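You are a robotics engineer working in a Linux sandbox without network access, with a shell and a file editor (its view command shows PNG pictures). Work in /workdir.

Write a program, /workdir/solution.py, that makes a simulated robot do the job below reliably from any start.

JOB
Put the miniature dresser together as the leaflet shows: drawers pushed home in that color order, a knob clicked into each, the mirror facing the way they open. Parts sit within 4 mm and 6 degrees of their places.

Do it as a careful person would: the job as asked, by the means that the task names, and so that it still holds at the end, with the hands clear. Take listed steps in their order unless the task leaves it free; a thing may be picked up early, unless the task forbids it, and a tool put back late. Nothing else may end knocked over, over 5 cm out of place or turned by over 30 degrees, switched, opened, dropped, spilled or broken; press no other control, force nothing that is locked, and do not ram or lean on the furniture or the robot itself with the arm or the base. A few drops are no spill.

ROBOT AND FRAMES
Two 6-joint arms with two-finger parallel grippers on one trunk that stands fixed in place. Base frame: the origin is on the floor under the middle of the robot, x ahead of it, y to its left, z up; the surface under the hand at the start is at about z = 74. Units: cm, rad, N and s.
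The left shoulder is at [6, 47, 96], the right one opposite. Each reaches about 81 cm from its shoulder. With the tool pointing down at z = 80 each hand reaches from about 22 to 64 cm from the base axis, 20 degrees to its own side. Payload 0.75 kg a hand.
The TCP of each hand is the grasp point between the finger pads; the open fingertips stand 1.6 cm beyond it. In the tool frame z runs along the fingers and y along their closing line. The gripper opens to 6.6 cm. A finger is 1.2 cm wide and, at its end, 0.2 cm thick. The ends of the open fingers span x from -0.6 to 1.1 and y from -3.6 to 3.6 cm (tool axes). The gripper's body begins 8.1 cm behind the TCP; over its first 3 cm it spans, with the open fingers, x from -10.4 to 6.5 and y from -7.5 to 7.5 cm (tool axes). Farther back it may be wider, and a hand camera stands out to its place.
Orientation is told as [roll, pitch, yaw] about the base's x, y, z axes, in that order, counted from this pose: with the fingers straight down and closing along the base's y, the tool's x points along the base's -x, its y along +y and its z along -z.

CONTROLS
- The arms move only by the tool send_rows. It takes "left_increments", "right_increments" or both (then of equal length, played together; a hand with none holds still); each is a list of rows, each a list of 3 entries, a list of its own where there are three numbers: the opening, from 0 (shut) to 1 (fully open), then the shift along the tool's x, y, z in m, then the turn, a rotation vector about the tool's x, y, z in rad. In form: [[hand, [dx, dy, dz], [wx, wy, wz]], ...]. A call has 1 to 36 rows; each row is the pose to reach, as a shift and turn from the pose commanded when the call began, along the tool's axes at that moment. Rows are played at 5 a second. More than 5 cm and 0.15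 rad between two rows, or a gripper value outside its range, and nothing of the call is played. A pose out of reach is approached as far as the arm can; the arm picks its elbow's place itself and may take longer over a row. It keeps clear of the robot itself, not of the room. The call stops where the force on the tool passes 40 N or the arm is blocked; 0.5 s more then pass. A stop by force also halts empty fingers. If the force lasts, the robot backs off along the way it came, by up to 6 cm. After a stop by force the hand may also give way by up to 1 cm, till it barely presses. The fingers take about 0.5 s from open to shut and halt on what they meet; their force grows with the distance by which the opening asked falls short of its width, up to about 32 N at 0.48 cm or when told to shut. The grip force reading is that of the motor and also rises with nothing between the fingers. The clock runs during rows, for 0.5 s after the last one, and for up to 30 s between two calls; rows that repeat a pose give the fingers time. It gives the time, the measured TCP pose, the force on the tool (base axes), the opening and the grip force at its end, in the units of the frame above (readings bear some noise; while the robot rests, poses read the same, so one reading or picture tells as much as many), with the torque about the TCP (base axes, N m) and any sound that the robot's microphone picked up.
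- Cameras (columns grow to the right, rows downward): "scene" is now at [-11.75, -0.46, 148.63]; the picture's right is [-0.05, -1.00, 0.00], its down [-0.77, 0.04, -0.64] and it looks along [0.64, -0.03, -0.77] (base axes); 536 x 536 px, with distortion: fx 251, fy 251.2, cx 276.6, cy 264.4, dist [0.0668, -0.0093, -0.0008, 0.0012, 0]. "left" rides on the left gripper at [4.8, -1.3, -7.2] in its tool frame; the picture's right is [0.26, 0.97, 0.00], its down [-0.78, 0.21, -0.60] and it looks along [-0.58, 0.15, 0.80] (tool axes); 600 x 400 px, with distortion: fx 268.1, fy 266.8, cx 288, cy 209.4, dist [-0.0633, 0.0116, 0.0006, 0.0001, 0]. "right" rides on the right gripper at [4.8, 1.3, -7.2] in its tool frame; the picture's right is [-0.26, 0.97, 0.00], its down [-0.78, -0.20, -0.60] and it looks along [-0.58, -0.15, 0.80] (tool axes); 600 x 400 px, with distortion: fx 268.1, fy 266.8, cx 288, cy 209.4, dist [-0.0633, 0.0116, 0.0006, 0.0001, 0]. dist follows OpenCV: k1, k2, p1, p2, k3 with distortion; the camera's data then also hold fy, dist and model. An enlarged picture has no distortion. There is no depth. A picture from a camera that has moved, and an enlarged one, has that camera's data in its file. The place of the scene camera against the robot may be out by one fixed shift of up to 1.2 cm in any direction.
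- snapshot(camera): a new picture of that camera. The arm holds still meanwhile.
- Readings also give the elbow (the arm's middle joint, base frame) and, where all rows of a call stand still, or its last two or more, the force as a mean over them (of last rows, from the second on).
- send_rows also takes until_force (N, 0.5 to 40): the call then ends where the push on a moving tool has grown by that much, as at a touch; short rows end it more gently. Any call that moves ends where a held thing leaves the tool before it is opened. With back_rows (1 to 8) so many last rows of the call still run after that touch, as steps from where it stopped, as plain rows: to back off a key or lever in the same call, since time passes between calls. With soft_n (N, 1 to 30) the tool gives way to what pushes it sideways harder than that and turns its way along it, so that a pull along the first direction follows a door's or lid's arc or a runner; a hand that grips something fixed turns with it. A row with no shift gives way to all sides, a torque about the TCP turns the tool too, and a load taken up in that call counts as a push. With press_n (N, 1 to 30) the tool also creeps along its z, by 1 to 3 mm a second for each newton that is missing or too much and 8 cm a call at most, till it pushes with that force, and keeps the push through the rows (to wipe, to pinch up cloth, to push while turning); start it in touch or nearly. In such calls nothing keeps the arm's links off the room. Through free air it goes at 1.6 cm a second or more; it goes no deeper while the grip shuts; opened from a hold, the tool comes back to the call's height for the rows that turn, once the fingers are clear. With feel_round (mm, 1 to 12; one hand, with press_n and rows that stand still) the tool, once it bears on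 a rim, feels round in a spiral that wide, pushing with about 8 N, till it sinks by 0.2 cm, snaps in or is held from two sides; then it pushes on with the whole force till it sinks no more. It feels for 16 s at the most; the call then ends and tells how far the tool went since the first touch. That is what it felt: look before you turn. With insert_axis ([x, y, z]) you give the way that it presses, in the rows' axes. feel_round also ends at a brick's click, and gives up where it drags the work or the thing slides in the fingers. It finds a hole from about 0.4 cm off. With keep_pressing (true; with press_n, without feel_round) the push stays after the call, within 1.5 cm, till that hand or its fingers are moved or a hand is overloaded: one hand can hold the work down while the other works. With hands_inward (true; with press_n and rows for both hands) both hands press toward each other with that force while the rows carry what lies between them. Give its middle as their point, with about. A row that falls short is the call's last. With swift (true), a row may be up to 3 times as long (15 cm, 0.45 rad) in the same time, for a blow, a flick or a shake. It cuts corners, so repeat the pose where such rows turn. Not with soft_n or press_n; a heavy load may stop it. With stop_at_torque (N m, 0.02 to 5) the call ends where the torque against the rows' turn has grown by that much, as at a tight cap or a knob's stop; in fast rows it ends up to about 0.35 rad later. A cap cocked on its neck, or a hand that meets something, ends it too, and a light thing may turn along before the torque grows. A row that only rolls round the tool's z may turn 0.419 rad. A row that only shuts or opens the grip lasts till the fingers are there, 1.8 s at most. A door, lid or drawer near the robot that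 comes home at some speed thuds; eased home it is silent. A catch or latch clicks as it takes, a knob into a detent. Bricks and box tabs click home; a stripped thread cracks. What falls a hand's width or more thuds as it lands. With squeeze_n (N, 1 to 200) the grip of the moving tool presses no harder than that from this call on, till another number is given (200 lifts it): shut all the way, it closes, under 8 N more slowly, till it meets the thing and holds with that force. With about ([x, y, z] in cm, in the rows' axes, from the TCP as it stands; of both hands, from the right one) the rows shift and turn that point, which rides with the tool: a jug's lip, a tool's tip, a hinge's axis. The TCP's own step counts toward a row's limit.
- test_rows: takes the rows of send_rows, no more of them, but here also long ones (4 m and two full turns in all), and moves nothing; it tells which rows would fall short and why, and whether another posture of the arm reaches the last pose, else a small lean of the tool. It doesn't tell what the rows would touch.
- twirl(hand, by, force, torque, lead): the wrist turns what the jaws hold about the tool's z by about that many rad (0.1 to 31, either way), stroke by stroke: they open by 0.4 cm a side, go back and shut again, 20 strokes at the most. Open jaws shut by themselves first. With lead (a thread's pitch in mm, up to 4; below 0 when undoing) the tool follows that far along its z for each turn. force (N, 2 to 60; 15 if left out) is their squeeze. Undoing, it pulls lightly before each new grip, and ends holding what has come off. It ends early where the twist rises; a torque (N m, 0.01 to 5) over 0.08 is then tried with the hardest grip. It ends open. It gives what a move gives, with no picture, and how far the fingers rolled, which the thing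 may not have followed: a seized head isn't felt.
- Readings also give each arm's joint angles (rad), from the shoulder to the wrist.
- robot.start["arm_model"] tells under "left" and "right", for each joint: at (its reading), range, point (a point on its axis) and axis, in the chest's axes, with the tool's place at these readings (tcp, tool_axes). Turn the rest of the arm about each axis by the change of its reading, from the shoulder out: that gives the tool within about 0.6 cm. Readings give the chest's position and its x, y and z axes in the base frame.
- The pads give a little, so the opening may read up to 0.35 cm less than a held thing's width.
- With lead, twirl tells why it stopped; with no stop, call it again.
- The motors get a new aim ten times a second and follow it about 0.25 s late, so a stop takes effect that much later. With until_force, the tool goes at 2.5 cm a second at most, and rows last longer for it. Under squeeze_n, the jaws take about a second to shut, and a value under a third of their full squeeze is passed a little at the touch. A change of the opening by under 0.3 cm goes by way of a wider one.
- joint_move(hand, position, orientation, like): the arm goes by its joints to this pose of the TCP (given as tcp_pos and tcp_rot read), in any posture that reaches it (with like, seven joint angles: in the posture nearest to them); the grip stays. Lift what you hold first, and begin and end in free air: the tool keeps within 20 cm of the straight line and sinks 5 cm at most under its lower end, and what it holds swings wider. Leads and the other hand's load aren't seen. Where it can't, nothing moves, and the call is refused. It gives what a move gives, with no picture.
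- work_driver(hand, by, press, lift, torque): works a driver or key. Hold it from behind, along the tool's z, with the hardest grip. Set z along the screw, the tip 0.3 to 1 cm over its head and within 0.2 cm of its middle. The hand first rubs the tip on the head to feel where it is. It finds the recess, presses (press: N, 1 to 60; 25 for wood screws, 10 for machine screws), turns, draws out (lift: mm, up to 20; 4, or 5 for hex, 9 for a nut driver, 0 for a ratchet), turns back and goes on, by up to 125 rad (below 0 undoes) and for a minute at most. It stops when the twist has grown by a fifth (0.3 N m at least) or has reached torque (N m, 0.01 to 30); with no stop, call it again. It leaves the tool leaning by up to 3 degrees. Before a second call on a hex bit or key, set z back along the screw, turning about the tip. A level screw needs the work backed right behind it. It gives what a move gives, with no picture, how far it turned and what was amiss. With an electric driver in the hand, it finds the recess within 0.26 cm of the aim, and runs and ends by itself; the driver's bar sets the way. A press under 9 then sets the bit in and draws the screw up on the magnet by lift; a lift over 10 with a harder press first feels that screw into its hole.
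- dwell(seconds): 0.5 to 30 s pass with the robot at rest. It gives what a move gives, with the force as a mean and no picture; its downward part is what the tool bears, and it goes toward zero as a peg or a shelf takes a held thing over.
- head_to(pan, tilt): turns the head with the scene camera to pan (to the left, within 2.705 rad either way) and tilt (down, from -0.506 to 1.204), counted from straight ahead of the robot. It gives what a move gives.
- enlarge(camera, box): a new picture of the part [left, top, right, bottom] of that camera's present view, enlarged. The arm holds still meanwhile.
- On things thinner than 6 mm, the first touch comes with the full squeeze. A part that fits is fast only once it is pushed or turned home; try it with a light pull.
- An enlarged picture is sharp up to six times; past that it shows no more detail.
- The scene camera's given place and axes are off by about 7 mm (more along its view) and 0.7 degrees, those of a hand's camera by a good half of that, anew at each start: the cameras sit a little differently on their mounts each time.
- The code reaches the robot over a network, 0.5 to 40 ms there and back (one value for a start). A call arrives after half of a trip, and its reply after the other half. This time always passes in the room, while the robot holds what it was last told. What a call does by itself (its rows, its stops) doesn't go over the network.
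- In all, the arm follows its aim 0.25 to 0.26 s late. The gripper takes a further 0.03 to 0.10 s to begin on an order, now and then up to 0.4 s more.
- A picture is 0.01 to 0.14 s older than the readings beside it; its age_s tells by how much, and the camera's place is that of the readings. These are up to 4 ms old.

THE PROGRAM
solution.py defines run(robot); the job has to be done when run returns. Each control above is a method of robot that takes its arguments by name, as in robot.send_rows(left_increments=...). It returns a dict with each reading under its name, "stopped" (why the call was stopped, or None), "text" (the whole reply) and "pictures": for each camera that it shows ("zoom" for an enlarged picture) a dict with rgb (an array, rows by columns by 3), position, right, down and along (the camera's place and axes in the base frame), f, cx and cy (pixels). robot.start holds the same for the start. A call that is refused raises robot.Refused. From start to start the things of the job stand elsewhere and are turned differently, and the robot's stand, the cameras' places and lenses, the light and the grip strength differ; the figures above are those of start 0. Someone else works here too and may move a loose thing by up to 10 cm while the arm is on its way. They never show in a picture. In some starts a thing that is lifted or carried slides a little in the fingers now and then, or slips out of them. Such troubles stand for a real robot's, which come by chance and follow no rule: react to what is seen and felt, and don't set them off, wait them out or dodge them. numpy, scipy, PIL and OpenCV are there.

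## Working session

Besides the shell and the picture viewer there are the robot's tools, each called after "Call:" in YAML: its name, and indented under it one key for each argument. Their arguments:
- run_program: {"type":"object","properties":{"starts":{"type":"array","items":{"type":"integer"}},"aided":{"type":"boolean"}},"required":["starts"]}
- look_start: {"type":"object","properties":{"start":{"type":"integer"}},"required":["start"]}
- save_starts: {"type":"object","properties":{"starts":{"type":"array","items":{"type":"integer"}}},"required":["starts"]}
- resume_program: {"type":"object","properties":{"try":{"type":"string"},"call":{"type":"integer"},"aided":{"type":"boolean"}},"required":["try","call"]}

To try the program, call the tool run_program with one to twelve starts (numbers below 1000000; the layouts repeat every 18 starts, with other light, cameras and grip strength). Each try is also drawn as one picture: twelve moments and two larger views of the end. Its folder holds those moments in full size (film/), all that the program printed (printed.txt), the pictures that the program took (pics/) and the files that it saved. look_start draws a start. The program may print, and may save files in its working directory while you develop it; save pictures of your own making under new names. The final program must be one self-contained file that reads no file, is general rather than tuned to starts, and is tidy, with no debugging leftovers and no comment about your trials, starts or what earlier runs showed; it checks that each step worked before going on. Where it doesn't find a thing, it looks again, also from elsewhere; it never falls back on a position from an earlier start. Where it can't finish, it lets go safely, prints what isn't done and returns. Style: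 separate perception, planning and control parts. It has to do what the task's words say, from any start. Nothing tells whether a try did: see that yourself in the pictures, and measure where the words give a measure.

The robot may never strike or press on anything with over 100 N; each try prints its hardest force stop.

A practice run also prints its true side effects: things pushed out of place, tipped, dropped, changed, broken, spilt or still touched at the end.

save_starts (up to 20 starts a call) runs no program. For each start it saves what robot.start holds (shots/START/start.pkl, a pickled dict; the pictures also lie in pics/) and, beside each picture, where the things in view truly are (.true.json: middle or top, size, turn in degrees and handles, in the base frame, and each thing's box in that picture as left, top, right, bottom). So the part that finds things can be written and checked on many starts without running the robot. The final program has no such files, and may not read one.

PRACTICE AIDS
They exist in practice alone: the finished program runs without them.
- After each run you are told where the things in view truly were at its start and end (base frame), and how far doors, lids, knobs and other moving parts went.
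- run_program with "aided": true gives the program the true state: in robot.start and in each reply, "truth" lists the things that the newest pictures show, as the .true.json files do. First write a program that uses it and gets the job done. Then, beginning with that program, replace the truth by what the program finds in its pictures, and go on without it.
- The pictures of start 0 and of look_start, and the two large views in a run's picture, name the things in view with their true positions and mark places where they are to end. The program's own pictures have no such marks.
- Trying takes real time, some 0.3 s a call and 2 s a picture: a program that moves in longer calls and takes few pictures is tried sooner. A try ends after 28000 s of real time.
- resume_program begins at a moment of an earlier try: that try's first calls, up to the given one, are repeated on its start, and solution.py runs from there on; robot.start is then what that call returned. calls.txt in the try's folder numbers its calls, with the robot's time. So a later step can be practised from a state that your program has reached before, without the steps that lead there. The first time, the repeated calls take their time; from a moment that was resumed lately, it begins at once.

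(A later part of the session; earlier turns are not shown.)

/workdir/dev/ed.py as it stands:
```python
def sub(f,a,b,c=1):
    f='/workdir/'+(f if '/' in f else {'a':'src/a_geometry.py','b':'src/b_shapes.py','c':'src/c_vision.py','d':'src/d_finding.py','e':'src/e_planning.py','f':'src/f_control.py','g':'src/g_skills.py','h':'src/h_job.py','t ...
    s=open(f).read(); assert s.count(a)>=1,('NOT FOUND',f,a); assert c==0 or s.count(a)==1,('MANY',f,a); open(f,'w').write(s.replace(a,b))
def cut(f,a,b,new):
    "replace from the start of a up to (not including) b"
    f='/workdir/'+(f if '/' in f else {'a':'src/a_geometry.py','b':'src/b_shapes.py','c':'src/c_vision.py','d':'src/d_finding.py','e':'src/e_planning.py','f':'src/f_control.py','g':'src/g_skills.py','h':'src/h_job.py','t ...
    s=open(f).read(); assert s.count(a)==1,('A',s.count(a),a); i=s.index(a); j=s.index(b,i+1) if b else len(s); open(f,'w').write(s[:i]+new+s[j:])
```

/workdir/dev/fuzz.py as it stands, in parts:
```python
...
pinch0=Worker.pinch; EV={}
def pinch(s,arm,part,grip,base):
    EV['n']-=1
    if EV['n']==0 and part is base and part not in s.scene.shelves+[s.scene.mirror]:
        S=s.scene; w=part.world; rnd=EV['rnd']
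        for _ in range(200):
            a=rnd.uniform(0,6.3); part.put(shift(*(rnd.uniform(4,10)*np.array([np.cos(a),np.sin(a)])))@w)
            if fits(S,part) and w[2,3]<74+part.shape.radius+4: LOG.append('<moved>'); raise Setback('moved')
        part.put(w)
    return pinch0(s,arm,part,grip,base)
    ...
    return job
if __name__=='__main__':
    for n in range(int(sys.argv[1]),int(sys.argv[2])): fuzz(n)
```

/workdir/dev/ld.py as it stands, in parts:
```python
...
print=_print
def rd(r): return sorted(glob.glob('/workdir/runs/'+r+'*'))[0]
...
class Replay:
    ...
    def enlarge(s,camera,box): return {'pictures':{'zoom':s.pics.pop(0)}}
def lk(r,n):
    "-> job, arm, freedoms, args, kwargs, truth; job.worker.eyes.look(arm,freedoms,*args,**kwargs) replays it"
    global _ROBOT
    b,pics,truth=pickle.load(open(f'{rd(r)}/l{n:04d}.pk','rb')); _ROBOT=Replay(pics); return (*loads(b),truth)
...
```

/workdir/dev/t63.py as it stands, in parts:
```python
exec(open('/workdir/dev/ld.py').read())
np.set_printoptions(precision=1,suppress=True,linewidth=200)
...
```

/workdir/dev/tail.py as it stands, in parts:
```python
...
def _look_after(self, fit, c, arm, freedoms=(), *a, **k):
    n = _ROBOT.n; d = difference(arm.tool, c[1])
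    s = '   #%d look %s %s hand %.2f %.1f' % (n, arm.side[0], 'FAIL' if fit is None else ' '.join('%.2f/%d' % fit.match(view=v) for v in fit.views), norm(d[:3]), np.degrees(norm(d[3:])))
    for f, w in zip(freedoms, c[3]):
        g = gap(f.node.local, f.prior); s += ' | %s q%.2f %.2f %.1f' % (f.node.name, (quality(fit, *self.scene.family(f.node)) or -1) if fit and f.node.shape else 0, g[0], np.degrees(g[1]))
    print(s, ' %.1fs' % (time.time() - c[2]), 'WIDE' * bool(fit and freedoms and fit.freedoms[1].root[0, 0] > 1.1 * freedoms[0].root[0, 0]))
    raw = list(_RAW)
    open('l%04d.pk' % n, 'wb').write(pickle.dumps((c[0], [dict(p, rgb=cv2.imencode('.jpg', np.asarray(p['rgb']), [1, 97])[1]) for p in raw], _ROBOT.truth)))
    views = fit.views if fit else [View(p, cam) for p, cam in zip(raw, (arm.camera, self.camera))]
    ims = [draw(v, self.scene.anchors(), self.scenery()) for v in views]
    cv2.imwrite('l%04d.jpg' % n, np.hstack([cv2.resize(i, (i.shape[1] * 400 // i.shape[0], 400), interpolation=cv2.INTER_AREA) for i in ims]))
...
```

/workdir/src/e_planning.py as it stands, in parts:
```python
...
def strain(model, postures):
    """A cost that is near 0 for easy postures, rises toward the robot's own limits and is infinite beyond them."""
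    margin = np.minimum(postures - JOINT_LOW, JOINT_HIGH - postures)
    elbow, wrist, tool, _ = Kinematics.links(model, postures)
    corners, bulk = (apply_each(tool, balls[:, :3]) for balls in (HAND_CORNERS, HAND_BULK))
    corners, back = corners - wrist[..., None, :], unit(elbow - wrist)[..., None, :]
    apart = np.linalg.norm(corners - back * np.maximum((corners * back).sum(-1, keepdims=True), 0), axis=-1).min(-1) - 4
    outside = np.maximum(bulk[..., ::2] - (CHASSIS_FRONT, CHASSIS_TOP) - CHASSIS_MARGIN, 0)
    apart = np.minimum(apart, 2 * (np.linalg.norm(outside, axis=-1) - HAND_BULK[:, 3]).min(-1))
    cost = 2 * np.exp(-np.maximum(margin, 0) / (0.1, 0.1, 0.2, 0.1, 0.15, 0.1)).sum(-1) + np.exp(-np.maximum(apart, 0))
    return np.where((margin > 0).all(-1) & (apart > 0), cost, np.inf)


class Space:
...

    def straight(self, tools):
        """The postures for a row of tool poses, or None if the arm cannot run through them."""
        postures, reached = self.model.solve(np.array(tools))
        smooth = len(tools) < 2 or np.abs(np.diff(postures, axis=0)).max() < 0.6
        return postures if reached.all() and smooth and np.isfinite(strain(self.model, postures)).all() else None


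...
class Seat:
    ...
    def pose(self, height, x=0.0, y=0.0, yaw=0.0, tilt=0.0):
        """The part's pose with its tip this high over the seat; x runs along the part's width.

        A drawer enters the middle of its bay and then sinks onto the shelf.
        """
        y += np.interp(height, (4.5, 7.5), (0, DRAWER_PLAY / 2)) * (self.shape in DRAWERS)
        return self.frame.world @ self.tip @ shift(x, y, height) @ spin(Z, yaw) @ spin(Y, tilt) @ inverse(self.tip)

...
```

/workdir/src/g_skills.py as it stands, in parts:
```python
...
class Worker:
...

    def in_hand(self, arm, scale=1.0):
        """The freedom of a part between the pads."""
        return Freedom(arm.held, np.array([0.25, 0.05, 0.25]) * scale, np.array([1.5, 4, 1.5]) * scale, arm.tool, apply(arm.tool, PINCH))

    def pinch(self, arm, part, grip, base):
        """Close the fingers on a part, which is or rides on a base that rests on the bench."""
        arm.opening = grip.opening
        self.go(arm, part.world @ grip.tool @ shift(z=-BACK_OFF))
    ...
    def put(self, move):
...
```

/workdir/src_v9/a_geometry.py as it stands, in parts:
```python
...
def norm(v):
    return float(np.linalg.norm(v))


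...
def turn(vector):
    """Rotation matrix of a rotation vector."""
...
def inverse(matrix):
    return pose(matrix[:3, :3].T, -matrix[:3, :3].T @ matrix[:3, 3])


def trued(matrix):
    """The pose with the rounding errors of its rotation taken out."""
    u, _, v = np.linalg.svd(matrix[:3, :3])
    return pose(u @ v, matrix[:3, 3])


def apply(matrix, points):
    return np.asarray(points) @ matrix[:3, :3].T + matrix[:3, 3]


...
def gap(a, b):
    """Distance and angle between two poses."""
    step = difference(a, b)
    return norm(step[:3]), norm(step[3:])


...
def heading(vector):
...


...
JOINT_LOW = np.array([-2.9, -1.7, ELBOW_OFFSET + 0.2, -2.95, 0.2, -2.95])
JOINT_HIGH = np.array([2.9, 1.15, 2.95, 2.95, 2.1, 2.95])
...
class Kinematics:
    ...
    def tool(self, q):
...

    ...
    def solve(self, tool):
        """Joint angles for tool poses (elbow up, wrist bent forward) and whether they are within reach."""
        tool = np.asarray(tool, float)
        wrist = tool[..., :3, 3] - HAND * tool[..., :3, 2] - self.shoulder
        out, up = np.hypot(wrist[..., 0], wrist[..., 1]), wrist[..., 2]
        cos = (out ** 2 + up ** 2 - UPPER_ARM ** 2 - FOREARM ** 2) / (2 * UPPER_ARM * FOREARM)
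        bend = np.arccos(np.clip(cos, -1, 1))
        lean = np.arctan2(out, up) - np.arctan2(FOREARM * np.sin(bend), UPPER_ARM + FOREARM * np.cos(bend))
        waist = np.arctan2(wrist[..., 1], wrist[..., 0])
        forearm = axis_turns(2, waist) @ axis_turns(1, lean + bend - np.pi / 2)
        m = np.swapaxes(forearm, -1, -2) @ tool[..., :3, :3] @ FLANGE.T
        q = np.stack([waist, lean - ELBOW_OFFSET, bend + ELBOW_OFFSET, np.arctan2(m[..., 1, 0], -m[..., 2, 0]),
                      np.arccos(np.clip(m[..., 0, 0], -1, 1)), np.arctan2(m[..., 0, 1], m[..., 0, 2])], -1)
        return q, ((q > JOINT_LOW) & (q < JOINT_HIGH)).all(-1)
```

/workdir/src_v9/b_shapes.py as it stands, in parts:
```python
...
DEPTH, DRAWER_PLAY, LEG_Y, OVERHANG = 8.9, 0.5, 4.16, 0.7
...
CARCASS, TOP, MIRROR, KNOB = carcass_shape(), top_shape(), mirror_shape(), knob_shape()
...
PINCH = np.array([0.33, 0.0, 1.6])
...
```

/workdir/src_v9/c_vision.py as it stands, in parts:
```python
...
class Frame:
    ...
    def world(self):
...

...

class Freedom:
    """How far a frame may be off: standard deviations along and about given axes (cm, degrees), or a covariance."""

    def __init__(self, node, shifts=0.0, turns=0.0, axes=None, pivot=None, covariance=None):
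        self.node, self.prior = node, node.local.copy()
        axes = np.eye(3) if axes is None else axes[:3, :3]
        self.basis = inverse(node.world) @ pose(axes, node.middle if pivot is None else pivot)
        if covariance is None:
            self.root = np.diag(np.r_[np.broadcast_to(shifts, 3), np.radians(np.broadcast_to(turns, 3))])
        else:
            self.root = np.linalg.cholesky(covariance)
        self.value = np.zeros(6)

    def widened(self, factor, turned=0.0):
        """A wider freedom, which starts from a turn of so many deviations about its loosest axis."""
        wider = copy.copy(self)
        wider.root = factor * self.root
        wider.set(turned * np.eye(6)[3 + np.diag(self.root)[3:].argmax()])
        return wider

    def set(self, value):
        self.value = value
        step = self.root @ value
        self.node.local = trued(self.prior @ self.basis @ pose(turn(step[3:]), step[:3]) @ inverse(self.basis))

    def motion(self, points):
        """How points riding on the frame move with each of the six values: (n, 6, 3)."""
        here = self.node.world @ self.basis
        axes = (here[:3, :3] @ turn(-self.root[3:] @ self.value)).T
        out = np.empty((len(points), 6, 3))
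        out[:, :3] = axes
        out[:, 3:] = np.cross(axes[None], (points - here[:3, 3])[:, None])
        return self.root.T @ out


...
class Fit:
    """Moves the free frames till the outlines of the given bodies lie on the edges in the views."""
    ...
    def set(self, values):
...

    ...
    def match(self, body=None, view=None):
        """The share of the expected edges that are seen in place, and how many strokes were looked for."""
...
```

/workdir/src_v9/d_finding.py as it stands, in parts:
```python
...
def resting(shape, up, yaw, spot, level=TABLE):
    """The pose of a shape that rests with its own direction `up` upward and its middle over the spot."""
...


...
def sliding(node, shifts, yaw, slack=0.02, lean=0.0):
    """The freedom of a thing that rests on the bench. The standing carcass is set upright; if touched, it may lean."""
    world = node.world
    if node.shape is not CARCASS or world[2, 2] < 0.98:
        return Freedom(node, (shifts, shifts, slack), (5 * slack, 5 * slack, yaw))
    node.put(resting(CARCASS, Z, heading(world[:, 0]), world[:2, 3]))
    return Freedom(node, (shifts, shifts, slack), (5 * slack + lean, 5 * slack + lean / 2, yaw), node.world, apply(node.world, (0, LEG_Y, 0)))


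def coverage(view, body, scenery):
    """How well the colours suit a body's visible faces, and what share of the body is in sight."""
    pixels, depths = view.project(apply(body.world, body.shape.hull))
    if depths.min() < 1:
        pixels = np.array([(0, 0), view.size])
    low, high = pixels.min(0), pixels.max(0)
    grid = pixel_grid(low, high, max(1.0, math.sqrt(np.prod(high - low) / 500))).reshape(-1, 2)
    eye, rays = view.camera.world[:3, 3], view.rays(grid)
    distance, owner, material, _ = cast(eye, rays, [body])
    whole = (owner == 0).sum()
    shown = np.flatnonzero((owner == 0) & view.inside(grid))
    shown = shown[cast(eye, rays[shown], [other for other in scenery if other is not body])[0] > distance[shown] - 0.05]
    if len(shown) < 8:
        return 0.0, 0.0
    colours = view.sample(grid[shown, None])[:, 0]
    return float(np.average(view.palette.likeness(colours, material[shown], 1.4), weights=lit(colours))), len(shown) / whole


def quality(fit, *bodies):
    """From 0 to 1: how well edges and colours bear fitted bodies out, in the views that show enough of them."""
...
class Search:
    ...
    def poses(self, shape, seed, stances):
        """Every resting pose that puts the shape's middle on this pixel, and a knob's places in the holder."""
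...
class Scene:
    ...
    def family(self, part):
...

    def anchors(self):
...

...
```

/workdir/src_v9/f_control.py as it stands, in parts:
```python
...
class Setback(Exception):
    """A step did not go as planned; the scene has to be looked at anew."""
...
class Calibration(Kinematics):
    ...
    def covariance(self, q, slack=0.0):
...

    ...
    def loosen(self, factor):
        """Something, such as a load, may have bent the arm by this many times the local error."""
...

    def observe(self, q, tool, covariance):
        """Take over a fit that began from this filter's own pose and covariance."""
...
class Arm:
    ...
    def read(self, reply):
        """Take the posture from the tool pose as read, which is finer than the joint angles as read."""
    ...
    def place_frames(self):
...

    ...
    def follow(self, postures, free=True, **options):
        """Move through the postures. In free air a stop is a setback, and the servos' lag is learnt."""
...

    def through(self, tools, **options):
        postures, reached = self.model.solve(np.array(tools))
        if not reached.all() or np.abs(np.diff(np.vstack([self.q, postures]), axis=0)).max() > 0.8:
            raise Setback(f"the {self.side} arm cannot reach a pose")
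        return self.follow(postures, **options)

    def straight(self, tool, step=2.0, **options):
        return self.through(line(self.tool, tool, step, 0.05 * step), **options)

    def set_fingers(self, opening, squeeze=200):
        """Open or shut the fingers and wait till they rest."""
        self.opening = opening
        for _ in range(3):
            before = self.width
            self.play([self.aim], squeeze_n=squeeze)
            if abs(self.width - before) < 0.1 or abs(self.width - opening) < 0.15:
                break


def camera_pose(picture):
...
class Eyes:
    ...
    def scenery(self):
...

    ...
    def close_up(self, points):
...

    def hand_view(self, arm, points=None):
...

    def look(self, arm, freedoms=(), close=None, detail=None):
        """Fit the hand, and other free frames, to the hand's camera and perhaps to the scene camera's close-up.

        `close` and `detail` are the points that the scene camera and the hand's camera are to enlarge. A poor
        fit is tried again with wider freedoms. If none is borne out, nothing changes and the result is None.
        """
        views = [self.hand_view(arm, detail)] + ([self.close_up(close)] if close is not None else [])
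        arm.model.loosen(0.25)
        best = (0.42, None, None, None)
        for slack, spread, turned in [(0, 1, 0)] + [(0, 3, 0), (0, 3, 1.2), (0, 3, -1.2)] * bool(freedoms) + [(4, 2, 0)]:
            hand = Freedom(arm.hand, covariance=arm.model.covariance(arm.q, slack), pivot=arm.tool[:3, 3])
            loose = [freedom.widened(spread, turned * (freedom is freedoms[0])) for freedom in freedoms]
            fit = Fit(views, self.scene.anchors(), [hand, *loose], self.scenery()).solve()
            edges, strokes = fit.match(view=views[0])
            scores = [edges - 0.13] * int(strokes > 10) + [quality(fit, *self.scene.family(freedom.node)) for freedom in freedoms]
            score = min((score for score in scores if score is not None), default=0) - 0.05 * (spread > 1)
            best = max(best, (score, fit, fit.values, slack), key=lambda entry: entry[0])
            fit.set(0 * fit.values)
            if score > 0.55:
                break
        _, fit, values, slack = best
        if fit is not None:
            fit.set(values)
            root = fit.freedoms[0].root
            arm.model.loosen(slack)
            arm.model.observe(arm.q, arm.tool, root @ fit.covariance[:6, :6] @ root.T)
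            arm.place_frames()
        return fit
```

```bash
cd /workdir && cp -r src src_v10 && cat > /tmp/e1.py <<'E'
exec(open('/workdir/dev/ed.py').read())
# --- reach
sub('a',"bend = np.arccos(np.clip(cos, -1, 1))","bend = np.maximum(np.arccos(np.clip(cos, -1, 1)), 0.15)")
sub('e',"cost = 2 * np.exp(-np.maximum(margin, 0) / (0.1, 0.1, 0.2, 0.1, 0.15, 0.1)).sum(-1) + np.exp(-np.maximum(apart, 0))",
 "cost = np.exp(-np.maximum(margin, 0) / (0.1, 0.1, 0.25, 0.1, 0.15, 0.1)) @ (2, 2, 6, 2, 2, 2) + np.exp(-np.maximum(apart, 0))")
cut('f',"    def through(self, tools, **options):","    def straight(",'''    def through(self, tools, **options):
        """Move through tool poses. A small lack of reach is put up with; at a larger one the move ends in a setback."""
        postures = np.clip(self.model.solve(np.array(tools))[0], JOINT_LOW - 0.05, JOINT_HIGH + 0.05)
        misses = np.linalg.norm((self.model.tool(postures) - tools)[:, :3, 3], axis=1)
        jumps = np.abs(np.diff(np.vstack([self.q, postures]), axis=0)).max(1)
        count = np.minimum.accumulate((misses < 1.0) & (jumps < 0.8)).sum()
        stopped = self.follow(postures[:count], **options) if count else None
        if count < len(postures):
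            raise Setback(f"the {self.side} arm cannot reach a pose")
        return stopped

    def withdraw(self, step=0.8):
        """Go straight to the refuge, as far as the arm can."""
        if self.refuge is not None:
            with suppress(Setback):
                self.straight(self.refuge, step, free=False)
        self.refuge = None

''')
# --- look with jumps
cut('c',"class Freedom:","    def set(self, value):",'''class Freedom:
    """How far a frame may be off: standard deviations along and about given axes (cm, degrees), or a covariance.

    The jumps are larger steps, in the same terms, that the frame may have made all at once.
    """

    def __init__(self, node, shifts=0.0, turns=0.0, axes=None, pivot=None, covariance=None, jumps=()):
        self.node, self.prior, self.jumps = node, node.local.copy(), jumps
        axes = np.eye(3) if axes is None else axes[:3, :3]
        self.basis = inverse(node.world) @ pose(axes, node.middle if pivot is None else pivot)
        if covariance is None:
            self.root = np.diag(np.r_[np.broadcast_to(shifts, 3), np.radians(np.broadcast_to(turns, 3))])
        else:
            self.root = np.linalg.cholesky(covariance)
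        self.value = np.zeros(6)

    def stepped(self, step):
        return trued(self.prior @ self.basis @ pose(turn(step[3:]), step[:3]) @ inverse(self.basis))

    def widened(self, factor, jump=None):
        """A wider freedom, about the same pose or about where a jump leads."""
        wider = copy.copy(self)
        wider.root = factor * self.root
        if jump is not None:
            wider.prior = self.stepped(np.r_[jump[:3], np.radians(jump[3:])])
        wider.set(np.zeros(6))
        return wider

''')
sub('c','''        step = self.root @ value
        self.node.local = trued(self.prior @ self.basis @ pose(turn(step[3:]), step[:3]) @ inverse(self.basis))
''','''        self.node.local = self.stepped(self.root @ value)
''')
cut('f',"    def look(self, arm, freedoms=(), close=None, detail=None):",None,'''    def marks(self, fit, freedoms):
        """For the hand and the first two free frames: below 0 where a fit is wrong, from 1 up where it is good."""
        edges, strokes = fit.match(view=fit.views[0])
        marks = [(edges - 0.55) / 0.15] * int(strokes > 10)
        for freedom in freedoms[:2]:
            score = quality(fit, *self.scene.family(freedom.node))
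            poor, good = (0.45, 0.72) if freedom.node.shape.radius > 5 else (0.35, 0.58)
            marks += [(score - poor) / (good - poor)] if score is not None else []
        return np.array(marks or [-1.0])

    def look(self, arm, freedoms=(), close=None, detail=None):
        """Fit the hand, and other free frames, to the hand's camera and perhaps to the scene camera's close-up.

        `close` and `detail` are the points that the scene camera and the hand's camera are to enlarge. A poor
        fit is tried again with wider freedoms. If none is borne out, nothing changes and the result is None.
        """
        views = [self.hand_view(arm, detail)] + ([self.close_up(close)] if close is not None else [])
        arm.model.loosen(0.25)
        trials = [(0, 1, None)] + [(0, 3, jump) for freedom in freedoms[:1] for jump in (None, *freedom.jumps)] + [(4, 2, None)]
        best = (-np.inf, None, None, None)
        for slack, spread, jump in trials:
            hand = Freedom(arm.hand, covariance=arm.model.covariance(arm.q, slack), pivot=arm.tool[:3, 3])
            loose = [freedom.widened(spread, None if k else jump) for k, freedom in enumerate(freedoms)]
            fit = Fit(views, self.scene.anchors(), [hand, *loose], self.scenery()).solve()
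            marks = self.marks(fit, freedoms)
            if marks.min() > 0:
                score = np.minimum(marks, 1.5).sum() - 0.2 * (spread > 1) - 0.15 * (jump is not None)
                best = max(best, (score, fit, fit.values, slack), key=lambda entry: entry[0])
            for freedom in (hand, *freedoms):
                freedom.set(np.zeros(6))
            if marks.min() > 1:
                break
        _, fit, values, slack = best
        if fit is not None:
            fit.set(values)
            root = fit.freedoms[0].root
            arm.model.loosen(slack)
            arm.model.observe(arm.q, arm.tool, root @ fit.covariance[:6, :6] @ root.T)
            arm.place_frames()
        return fit
''')
cut('g',"    def in_hand(self, arm, scale=1.0):","    def pinch(",'''    def in_hand(self, arm, scale=1.0):
        """The freedom of a part between the pads, where it may also have slid or swung."""
        down = -arm.tool[2, :3] * (1, 0, 1)
        jumps = [(*slide, 0, 0, 0) for slide in (0.7 * down, 1.4 * down, 0.6 * Z)] + [(0, 0, 0, 0, swing, 0) for swing in (12, -12, 24, -24, 36, -36)]
        return Freedom(arm.held, np.array([0.25, 0.05, 0.25]) * scale, np.array([1.5, 4, 1.5]) * scale, arm.tool, apply(arm.tool, PINCH), jumps=jumps)

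''')
cut('d','''    world = node.world
    if node.shape is not CARCASS''',"def coverage(",'''    world, jumps = node.world, [(0, 0, 0, 0, 0, way * 3.6 * yaw) for way in (-1, 1)]
    if node.shape is not CARCASS or world[2, 2] < 0.995:
        return Freedom(node, (shifts, shifts, slack), (5 * slack, 5 * slack, yaw), jumps=jumps)
    node.put(resting(CARCASS, Z, heading(world[:, 0]), world[:2, 3]))
    return Freedom(node, (shifts, shifts, slack), (5 * slack + lean, 5 * slack + lean / 2, yaw), node.world, apply(node.world, (0, LEG_Y, 0)), jumps=jumps)


''')
E
python /tmp/e1.py && cat > dev/t64.py <<'E'
# replay logged looks with the present look(); compare with what was logged
exec(open('/workdir/dev/ld.py').read())
import re
np.set_printoptions(precision=2,suppress=True,linewidth=200)
def replay(r,n):
    job,arm,freedoms,a,k,truth=lk(r,n); W=job.worker; E=W.eyes; t=time.time()
    new=[]
    for f in freedoms:
        if f.node is arm.held: new.append(W.in_hand(arm,f.root[0,0]/.25))
        else:
            f.jumps=[(0,0,0,0,0,w*3.6*np.degrees(f.root[5,5])) for w in (-1,1)]; new.append(f)
    fit=E.look(arm,new,*a,**k)
    s='FAIL' if fit is None else '%.2f '%fit.match(view=fit.views[0])[0]+' | '.join('%s q%.2f %.2f %.1f'%(f.node.name,quality(fit,*E.scene.family(f.node)) or -1,gap(f.node.local,f.prior)[0],np.degrees(gap(f.node.local,f.prior)[1])) for f in new)+(' WIDE' if new and fit.freedoms[1].root[0,0]>1.1*new[0].root[0,0] else '')
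    return s+' %.1fs'%(time.time()-t)
if __name__=='__main__':
  for r in sys.argv[1:]:
    for l in open(rd(r)+'/trace.txt'):
        m=re.match(r' +#(\d+) look',l)
        if m:
            qs=[(a,float(b)) for a,b in re.findall(r'(\w+) q([\d.]+)',l)][:2]
            if 'FAIL' in l or 'WIDE' in l or any(q<(0.58 if a in('knob','mirror') else .72) for a,q in qs):
                print(r[4:],re.sub(r'hand [\d.]+ [\d.]+','',l.strip())[:125]); print('        ->',replay(r,int(m[1])),flush=True)
E
python dev/t64.py 026_start44 026_start29
```

```text
start44 #153 look r 0.80/235 0.84/525  | shelf q0.57 0.16 0.8 | carcass q0.78 0.24 0.0  2.5s
        -> 0.83 shelf q0.81 0.65 0.4 | carcass q0.78 0.24 0.0 WIDE 0.7s
start44 #157 look r 0.85/118 0.87/479  | shelf q0.67 0.07 0.8 | carcass q0.79 0.09 0.0  2.7s
        -> 0.86 shelf q0.78 0.46 1.3 | carcass q0.79 0.09 0.0 WIDE 0.6s
start44 #168 look r 0.79/280 0.85/574  | shelf q0.59 0.10 1.5 | carcass q0.77 0.01 0.0  2.9s
        -> 0.82 shelf q0.88 1.46 1.7 | carcass q0.76 0.01 0.0 WIDE 1.6s
start44 #171 look r 0.77/273 0.85/582  | shelf q0.55 0.02 0.3 | carcass q0.76 0.01 0.0  3.8s
        -> 0.82 shelf q0.87 1.51 2.0 | carcass q0.76 0.01 0.0 WIDE 1.5s
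start44 #182 look r FAIL  | shelf q0.00 0.00 0.0 | carcass q0.00 0.00 0.0  7.8s
        -> 0.79 shelf q0.47 1.48 3.6 | carcass q0.75 0.63 3.9 WIDE 5.0s
start44 #185 look r 0.82/286 0.85/551  | shelf q0.64 1.53 21.5 | carcass q0.80 1.23 2.1  7.8s WIDE
        -> 0.80 shelf q0.66 1.52 21.6 | carcass q0.79 1.23 2.1 WIDE 7.1s
start44 #188 look r 0.76/307 0.86/508  | shelf q0.68 0.01 0.3 | carcass q0.77 0.00 0.0  2.8s
        -> 0.78 shelf q0.85 0.47 2.4 | carcass q0.77 0.01 0.0 WIDE 1.0s
start44 #201 look r 0.80/179 0.88/444  | shelf q0.70 0.09 0.7 | carcass q0.80 0.23 0.0  3.2s
        -> 0.79 shelf q0.78 0.39 2.6 | carcass q0.79 0.23 0.1 WIDE 0.5s
start44 #212 look r 0.76/306 0.87/512  | shelf q0.89 0.90 6.9 | carcass q0.76 0.01 0.2  6.8s WIDE
        -> 0.76 shelf q0.87 0.90 7.0 | carcass q0.75 0.01 0.2 WIDE 1.0s
start44 #300 look r 0.77/489  | carcass q0.71 0.15 0.3  1.9s
        -> 0.76 carcass q0.71 0.19 0.4 2.0s
start44 #441 look l 0.79/327 0.83/577  | green q0.71 0.07 0.2 | carcass q0.80 0.05 0.1  3.7s
        -> 0.77 green q0.71 0.06 0.1 | carcass q0.79 0.04 0.1 9.0s
start44 #599 look r FAIL  | knob q0.00 0.00 0.0 | carcass q0.00 0.00 0.0 | blue q0.00 0.00 0.0  11.5s
        -> 0.70 knob q0.44 0.01 0.2 | carcass q0.69 0.08 0.4 | blue q0.37 0.09 0.2 13.5s
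start44 #619 look r 0.80/355 0.72/558  | knob q0.56 0.03 0.2 | carcass q0.71 0.16 0.8 | blue q0.56 0.08 0.2  3.9s
        -> 0.77 knob q0.54 0.03 0.0 | carcass q0.70 0.16 0.8 | blue q0.54 0.09 0.2 11.3s
start44 #628 look r 0.80/295 0.68/429  | knob q0.55 0.02 0.3 | carcass q0.77 0.07 0.5 | blue q0.67 0.22 0.1  13.3s
        -> 0.75 knob q0.53 0.02 0.2 | carcass q0.74 0.07 0.5 | blue q0.59 0.20 0.1 11.7s
start44 #636 look r 0.73/511 0.70/500  | blue q0.67 0.20 1.1 | carcass q0.73 0.14 0.4  4.1s
        -> 0.72 blue q0.64 0.21 1.4 | carcass q0.73 0.13 0.4 WIDE 5.2s
start44 #725 look r 0.70/584 0.75/662  | green q0.74 0.18 0.2 | carcass q0.69 0.06 0.2  3.1s
        -> 0.68 green q0.71 0.18 0.2 | carcass q0.66 0.05 0.3 6.6s
start29 #152 look r 0.79/374 0.79/701  | shelf q0.55 0.28 3.6 | carcass q0.81 0.02 0.1  3.7s
        -> 0.80 shelf q0.83 0.46 7.5 | carcass q0.81 0.02 0.1 WIDE 0.8s
start29 #266 look r 0.89/154 0.89/544  | top q0.85 0.01 0.0 | carcass q0.68 0.04 0.2  2.7s
        -> 0.89 top q0.85 0.01 0.0 | carcass q0.64 0.04 0.2 16.3s
start29 #270 look r 0.88/157 0.89/543  | top q0.84 0.03 0.7 | carcass q0.68 0.02 0.2  2.8s
        -> 0.87 top q0.84 0.03 0.7 | carcass q0.65 0.02 0.2 16.2s
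start29 #285 look l 0.84/376 0.88/711  | cream q0.79 0.11 25.7 | carcass q0.87 0.03 0.1  10.5s WIDE
        -> 0.83 cream q0.79 0.11 25.7 | carcass q0.87 0.03 0.1 WIDE 7.4s
start29 #317 look l 0.79/352 0.90/646  | cream q0.71 0.01 0.1 | carcass q0.86 0.04 0.1  4.1s
        -> 0.79 cream q0.72 0.01 0.1 | carcass q0.85 0.04 0.1 8.2s
start29 #327 look l 0.83/316 0.88/576  | cream q0.68 0.02 0.6 | carcass q0.84 0.10 0.6  3.6s
        -> 0.81 cream q0.68 0.02 0.5 | carcass q0.83 0.10 0.6 9.1s
start29 #330 look l 0.82/284 0.87/471  | cream q0.64 0.14 0.3 | carcass q0.82 0.08 0.2  3.0s
        -> 0.81 cream q0.64 0.13 0.3 | carcass q0.81 0.08 0.2 8.2s
start29 #379 look l 0.81/371 0.80/719  | green q0.69 0.01 0.4 | carcass q0.82 0.09 0.3  3.4s
        -> 0.80 green q0.69 0.01 0.4 | carcass q0.82 0.09 0.3 10.5s
start29 #382 look l 0.73/383 0.77/630  | green q0.55 0.06 0.5 | carcass q0.77 0.07 0.2  9.0s
        -> 0.73 green q0.57 0.03 0.6 | carcass q0.76 0.06 0.2 10.4s
start29 #423 look l 0.76/419 0.73/217  | teal q0.80 0.65 9.8 | carcass q0.79 0.85 1.8  4.4s WIDE
        -> 0.75 teal q0.77 0.65 9.8 | carcass q0.80 0.90 2.0 WIDE 1.5s
start29 #426 look l 0.79/442 0.82/179  | teal q0.84 0.01 0.1 | carcass q0.62 0.05 0.6  2.8s
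        -> 0.80 teal q0.82 0.02 0.3 | carcass q0.77 0.59 1.0 WIDE 2.9s
start29 #430 look l 0.77/418 0.81/210  | teal q0.82 0.01 0.1 | carcass q0.70 0.08 0.2  3.7s
        -> 0.79 teal q0.79 0.01 0.2 | carcass q0.87 0.85 0.4 WIDE 1.1s
start29 #433 look l 0.72/387 0.74/312  | teal q0.77 0.03 0.3 | carcass q0.56 0.12 0.4  4.3s
        -> 0.71 teal q0.80 0.04 0.3 | carcass q0.79 0.09 1.6 WIDE 1.5s
start29 #493 look l 0.77/125 0.73/696  | blue q0.79 0.06 0.5 | carcass q0.59 0.03 0.2  4.0s
        -> 0.74 blue q0.75 0.06 0.5 | carcass q0.59 0.05 0.2 21.0s
start29 #496 look l 0.75/140 0.74/673  | blue q0.78 0.01 0.2 | carcass q0.62 0.02 0.2  3.8s
        -> 0.72 blue q0.74 0.01 0.1 | carcass q0.63 0.03 0.2 22.5s
start29 #505 look l 0.74/91 0.74/560  | blue q0.78 0.00 0.2 | carcass q0.70 0.06 0.3  3.9s
        -> 0.82 blue q0.75 0.01 0.2 | carcass q0.72 0.08 0.3 WIDE 1.3s
start29 #543 look r 0.86/353 0.64/521  | knob q0.83 0.01 0.3 | carcass q0.75 0.13 0.3 | blue q0.91 0.02 0.2  5.5s WIDE
        -> 0.83 knob q0.83 0.01 0.3 | carcass q0.75 0.13 0.2 | blue q0.92 0.04 0.4 WIDE 2.6s
start29 #551 look r 0.90/381 0.64/476  | knob q0.84 0.01 0.3 | carcass q0.71 0.11 0.6 | blue q-1.00 0.04 0.3  3.1s
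        -> 0.83 knob q0.84 0.01 0.3 | carcass q0.71 0.10 0.6 | blue q-1.00 0.04 0.3 1.4s
start29 #560 look r 0.78/431 0.63/505  | blue q0.71 0.04 0.1 | carcass q0.78 0.32 0.1  3.8s
        -> 0.76 blue q0.66 0.02 0.2 | carcass q0.77 0.32 0.1 4.0s
```

```bash
cd /workdir; wc -l src/*
```

```text
   191 src/a_geometry.py
   194 src/b_shapes.py
   450 src/c_vision.py
   349 src/d_finding.py
   519 src/e_planning.py
   367 src/f_control.py
   414 src/g_skills.py
   136 src/h_job.py
  2620 total
```

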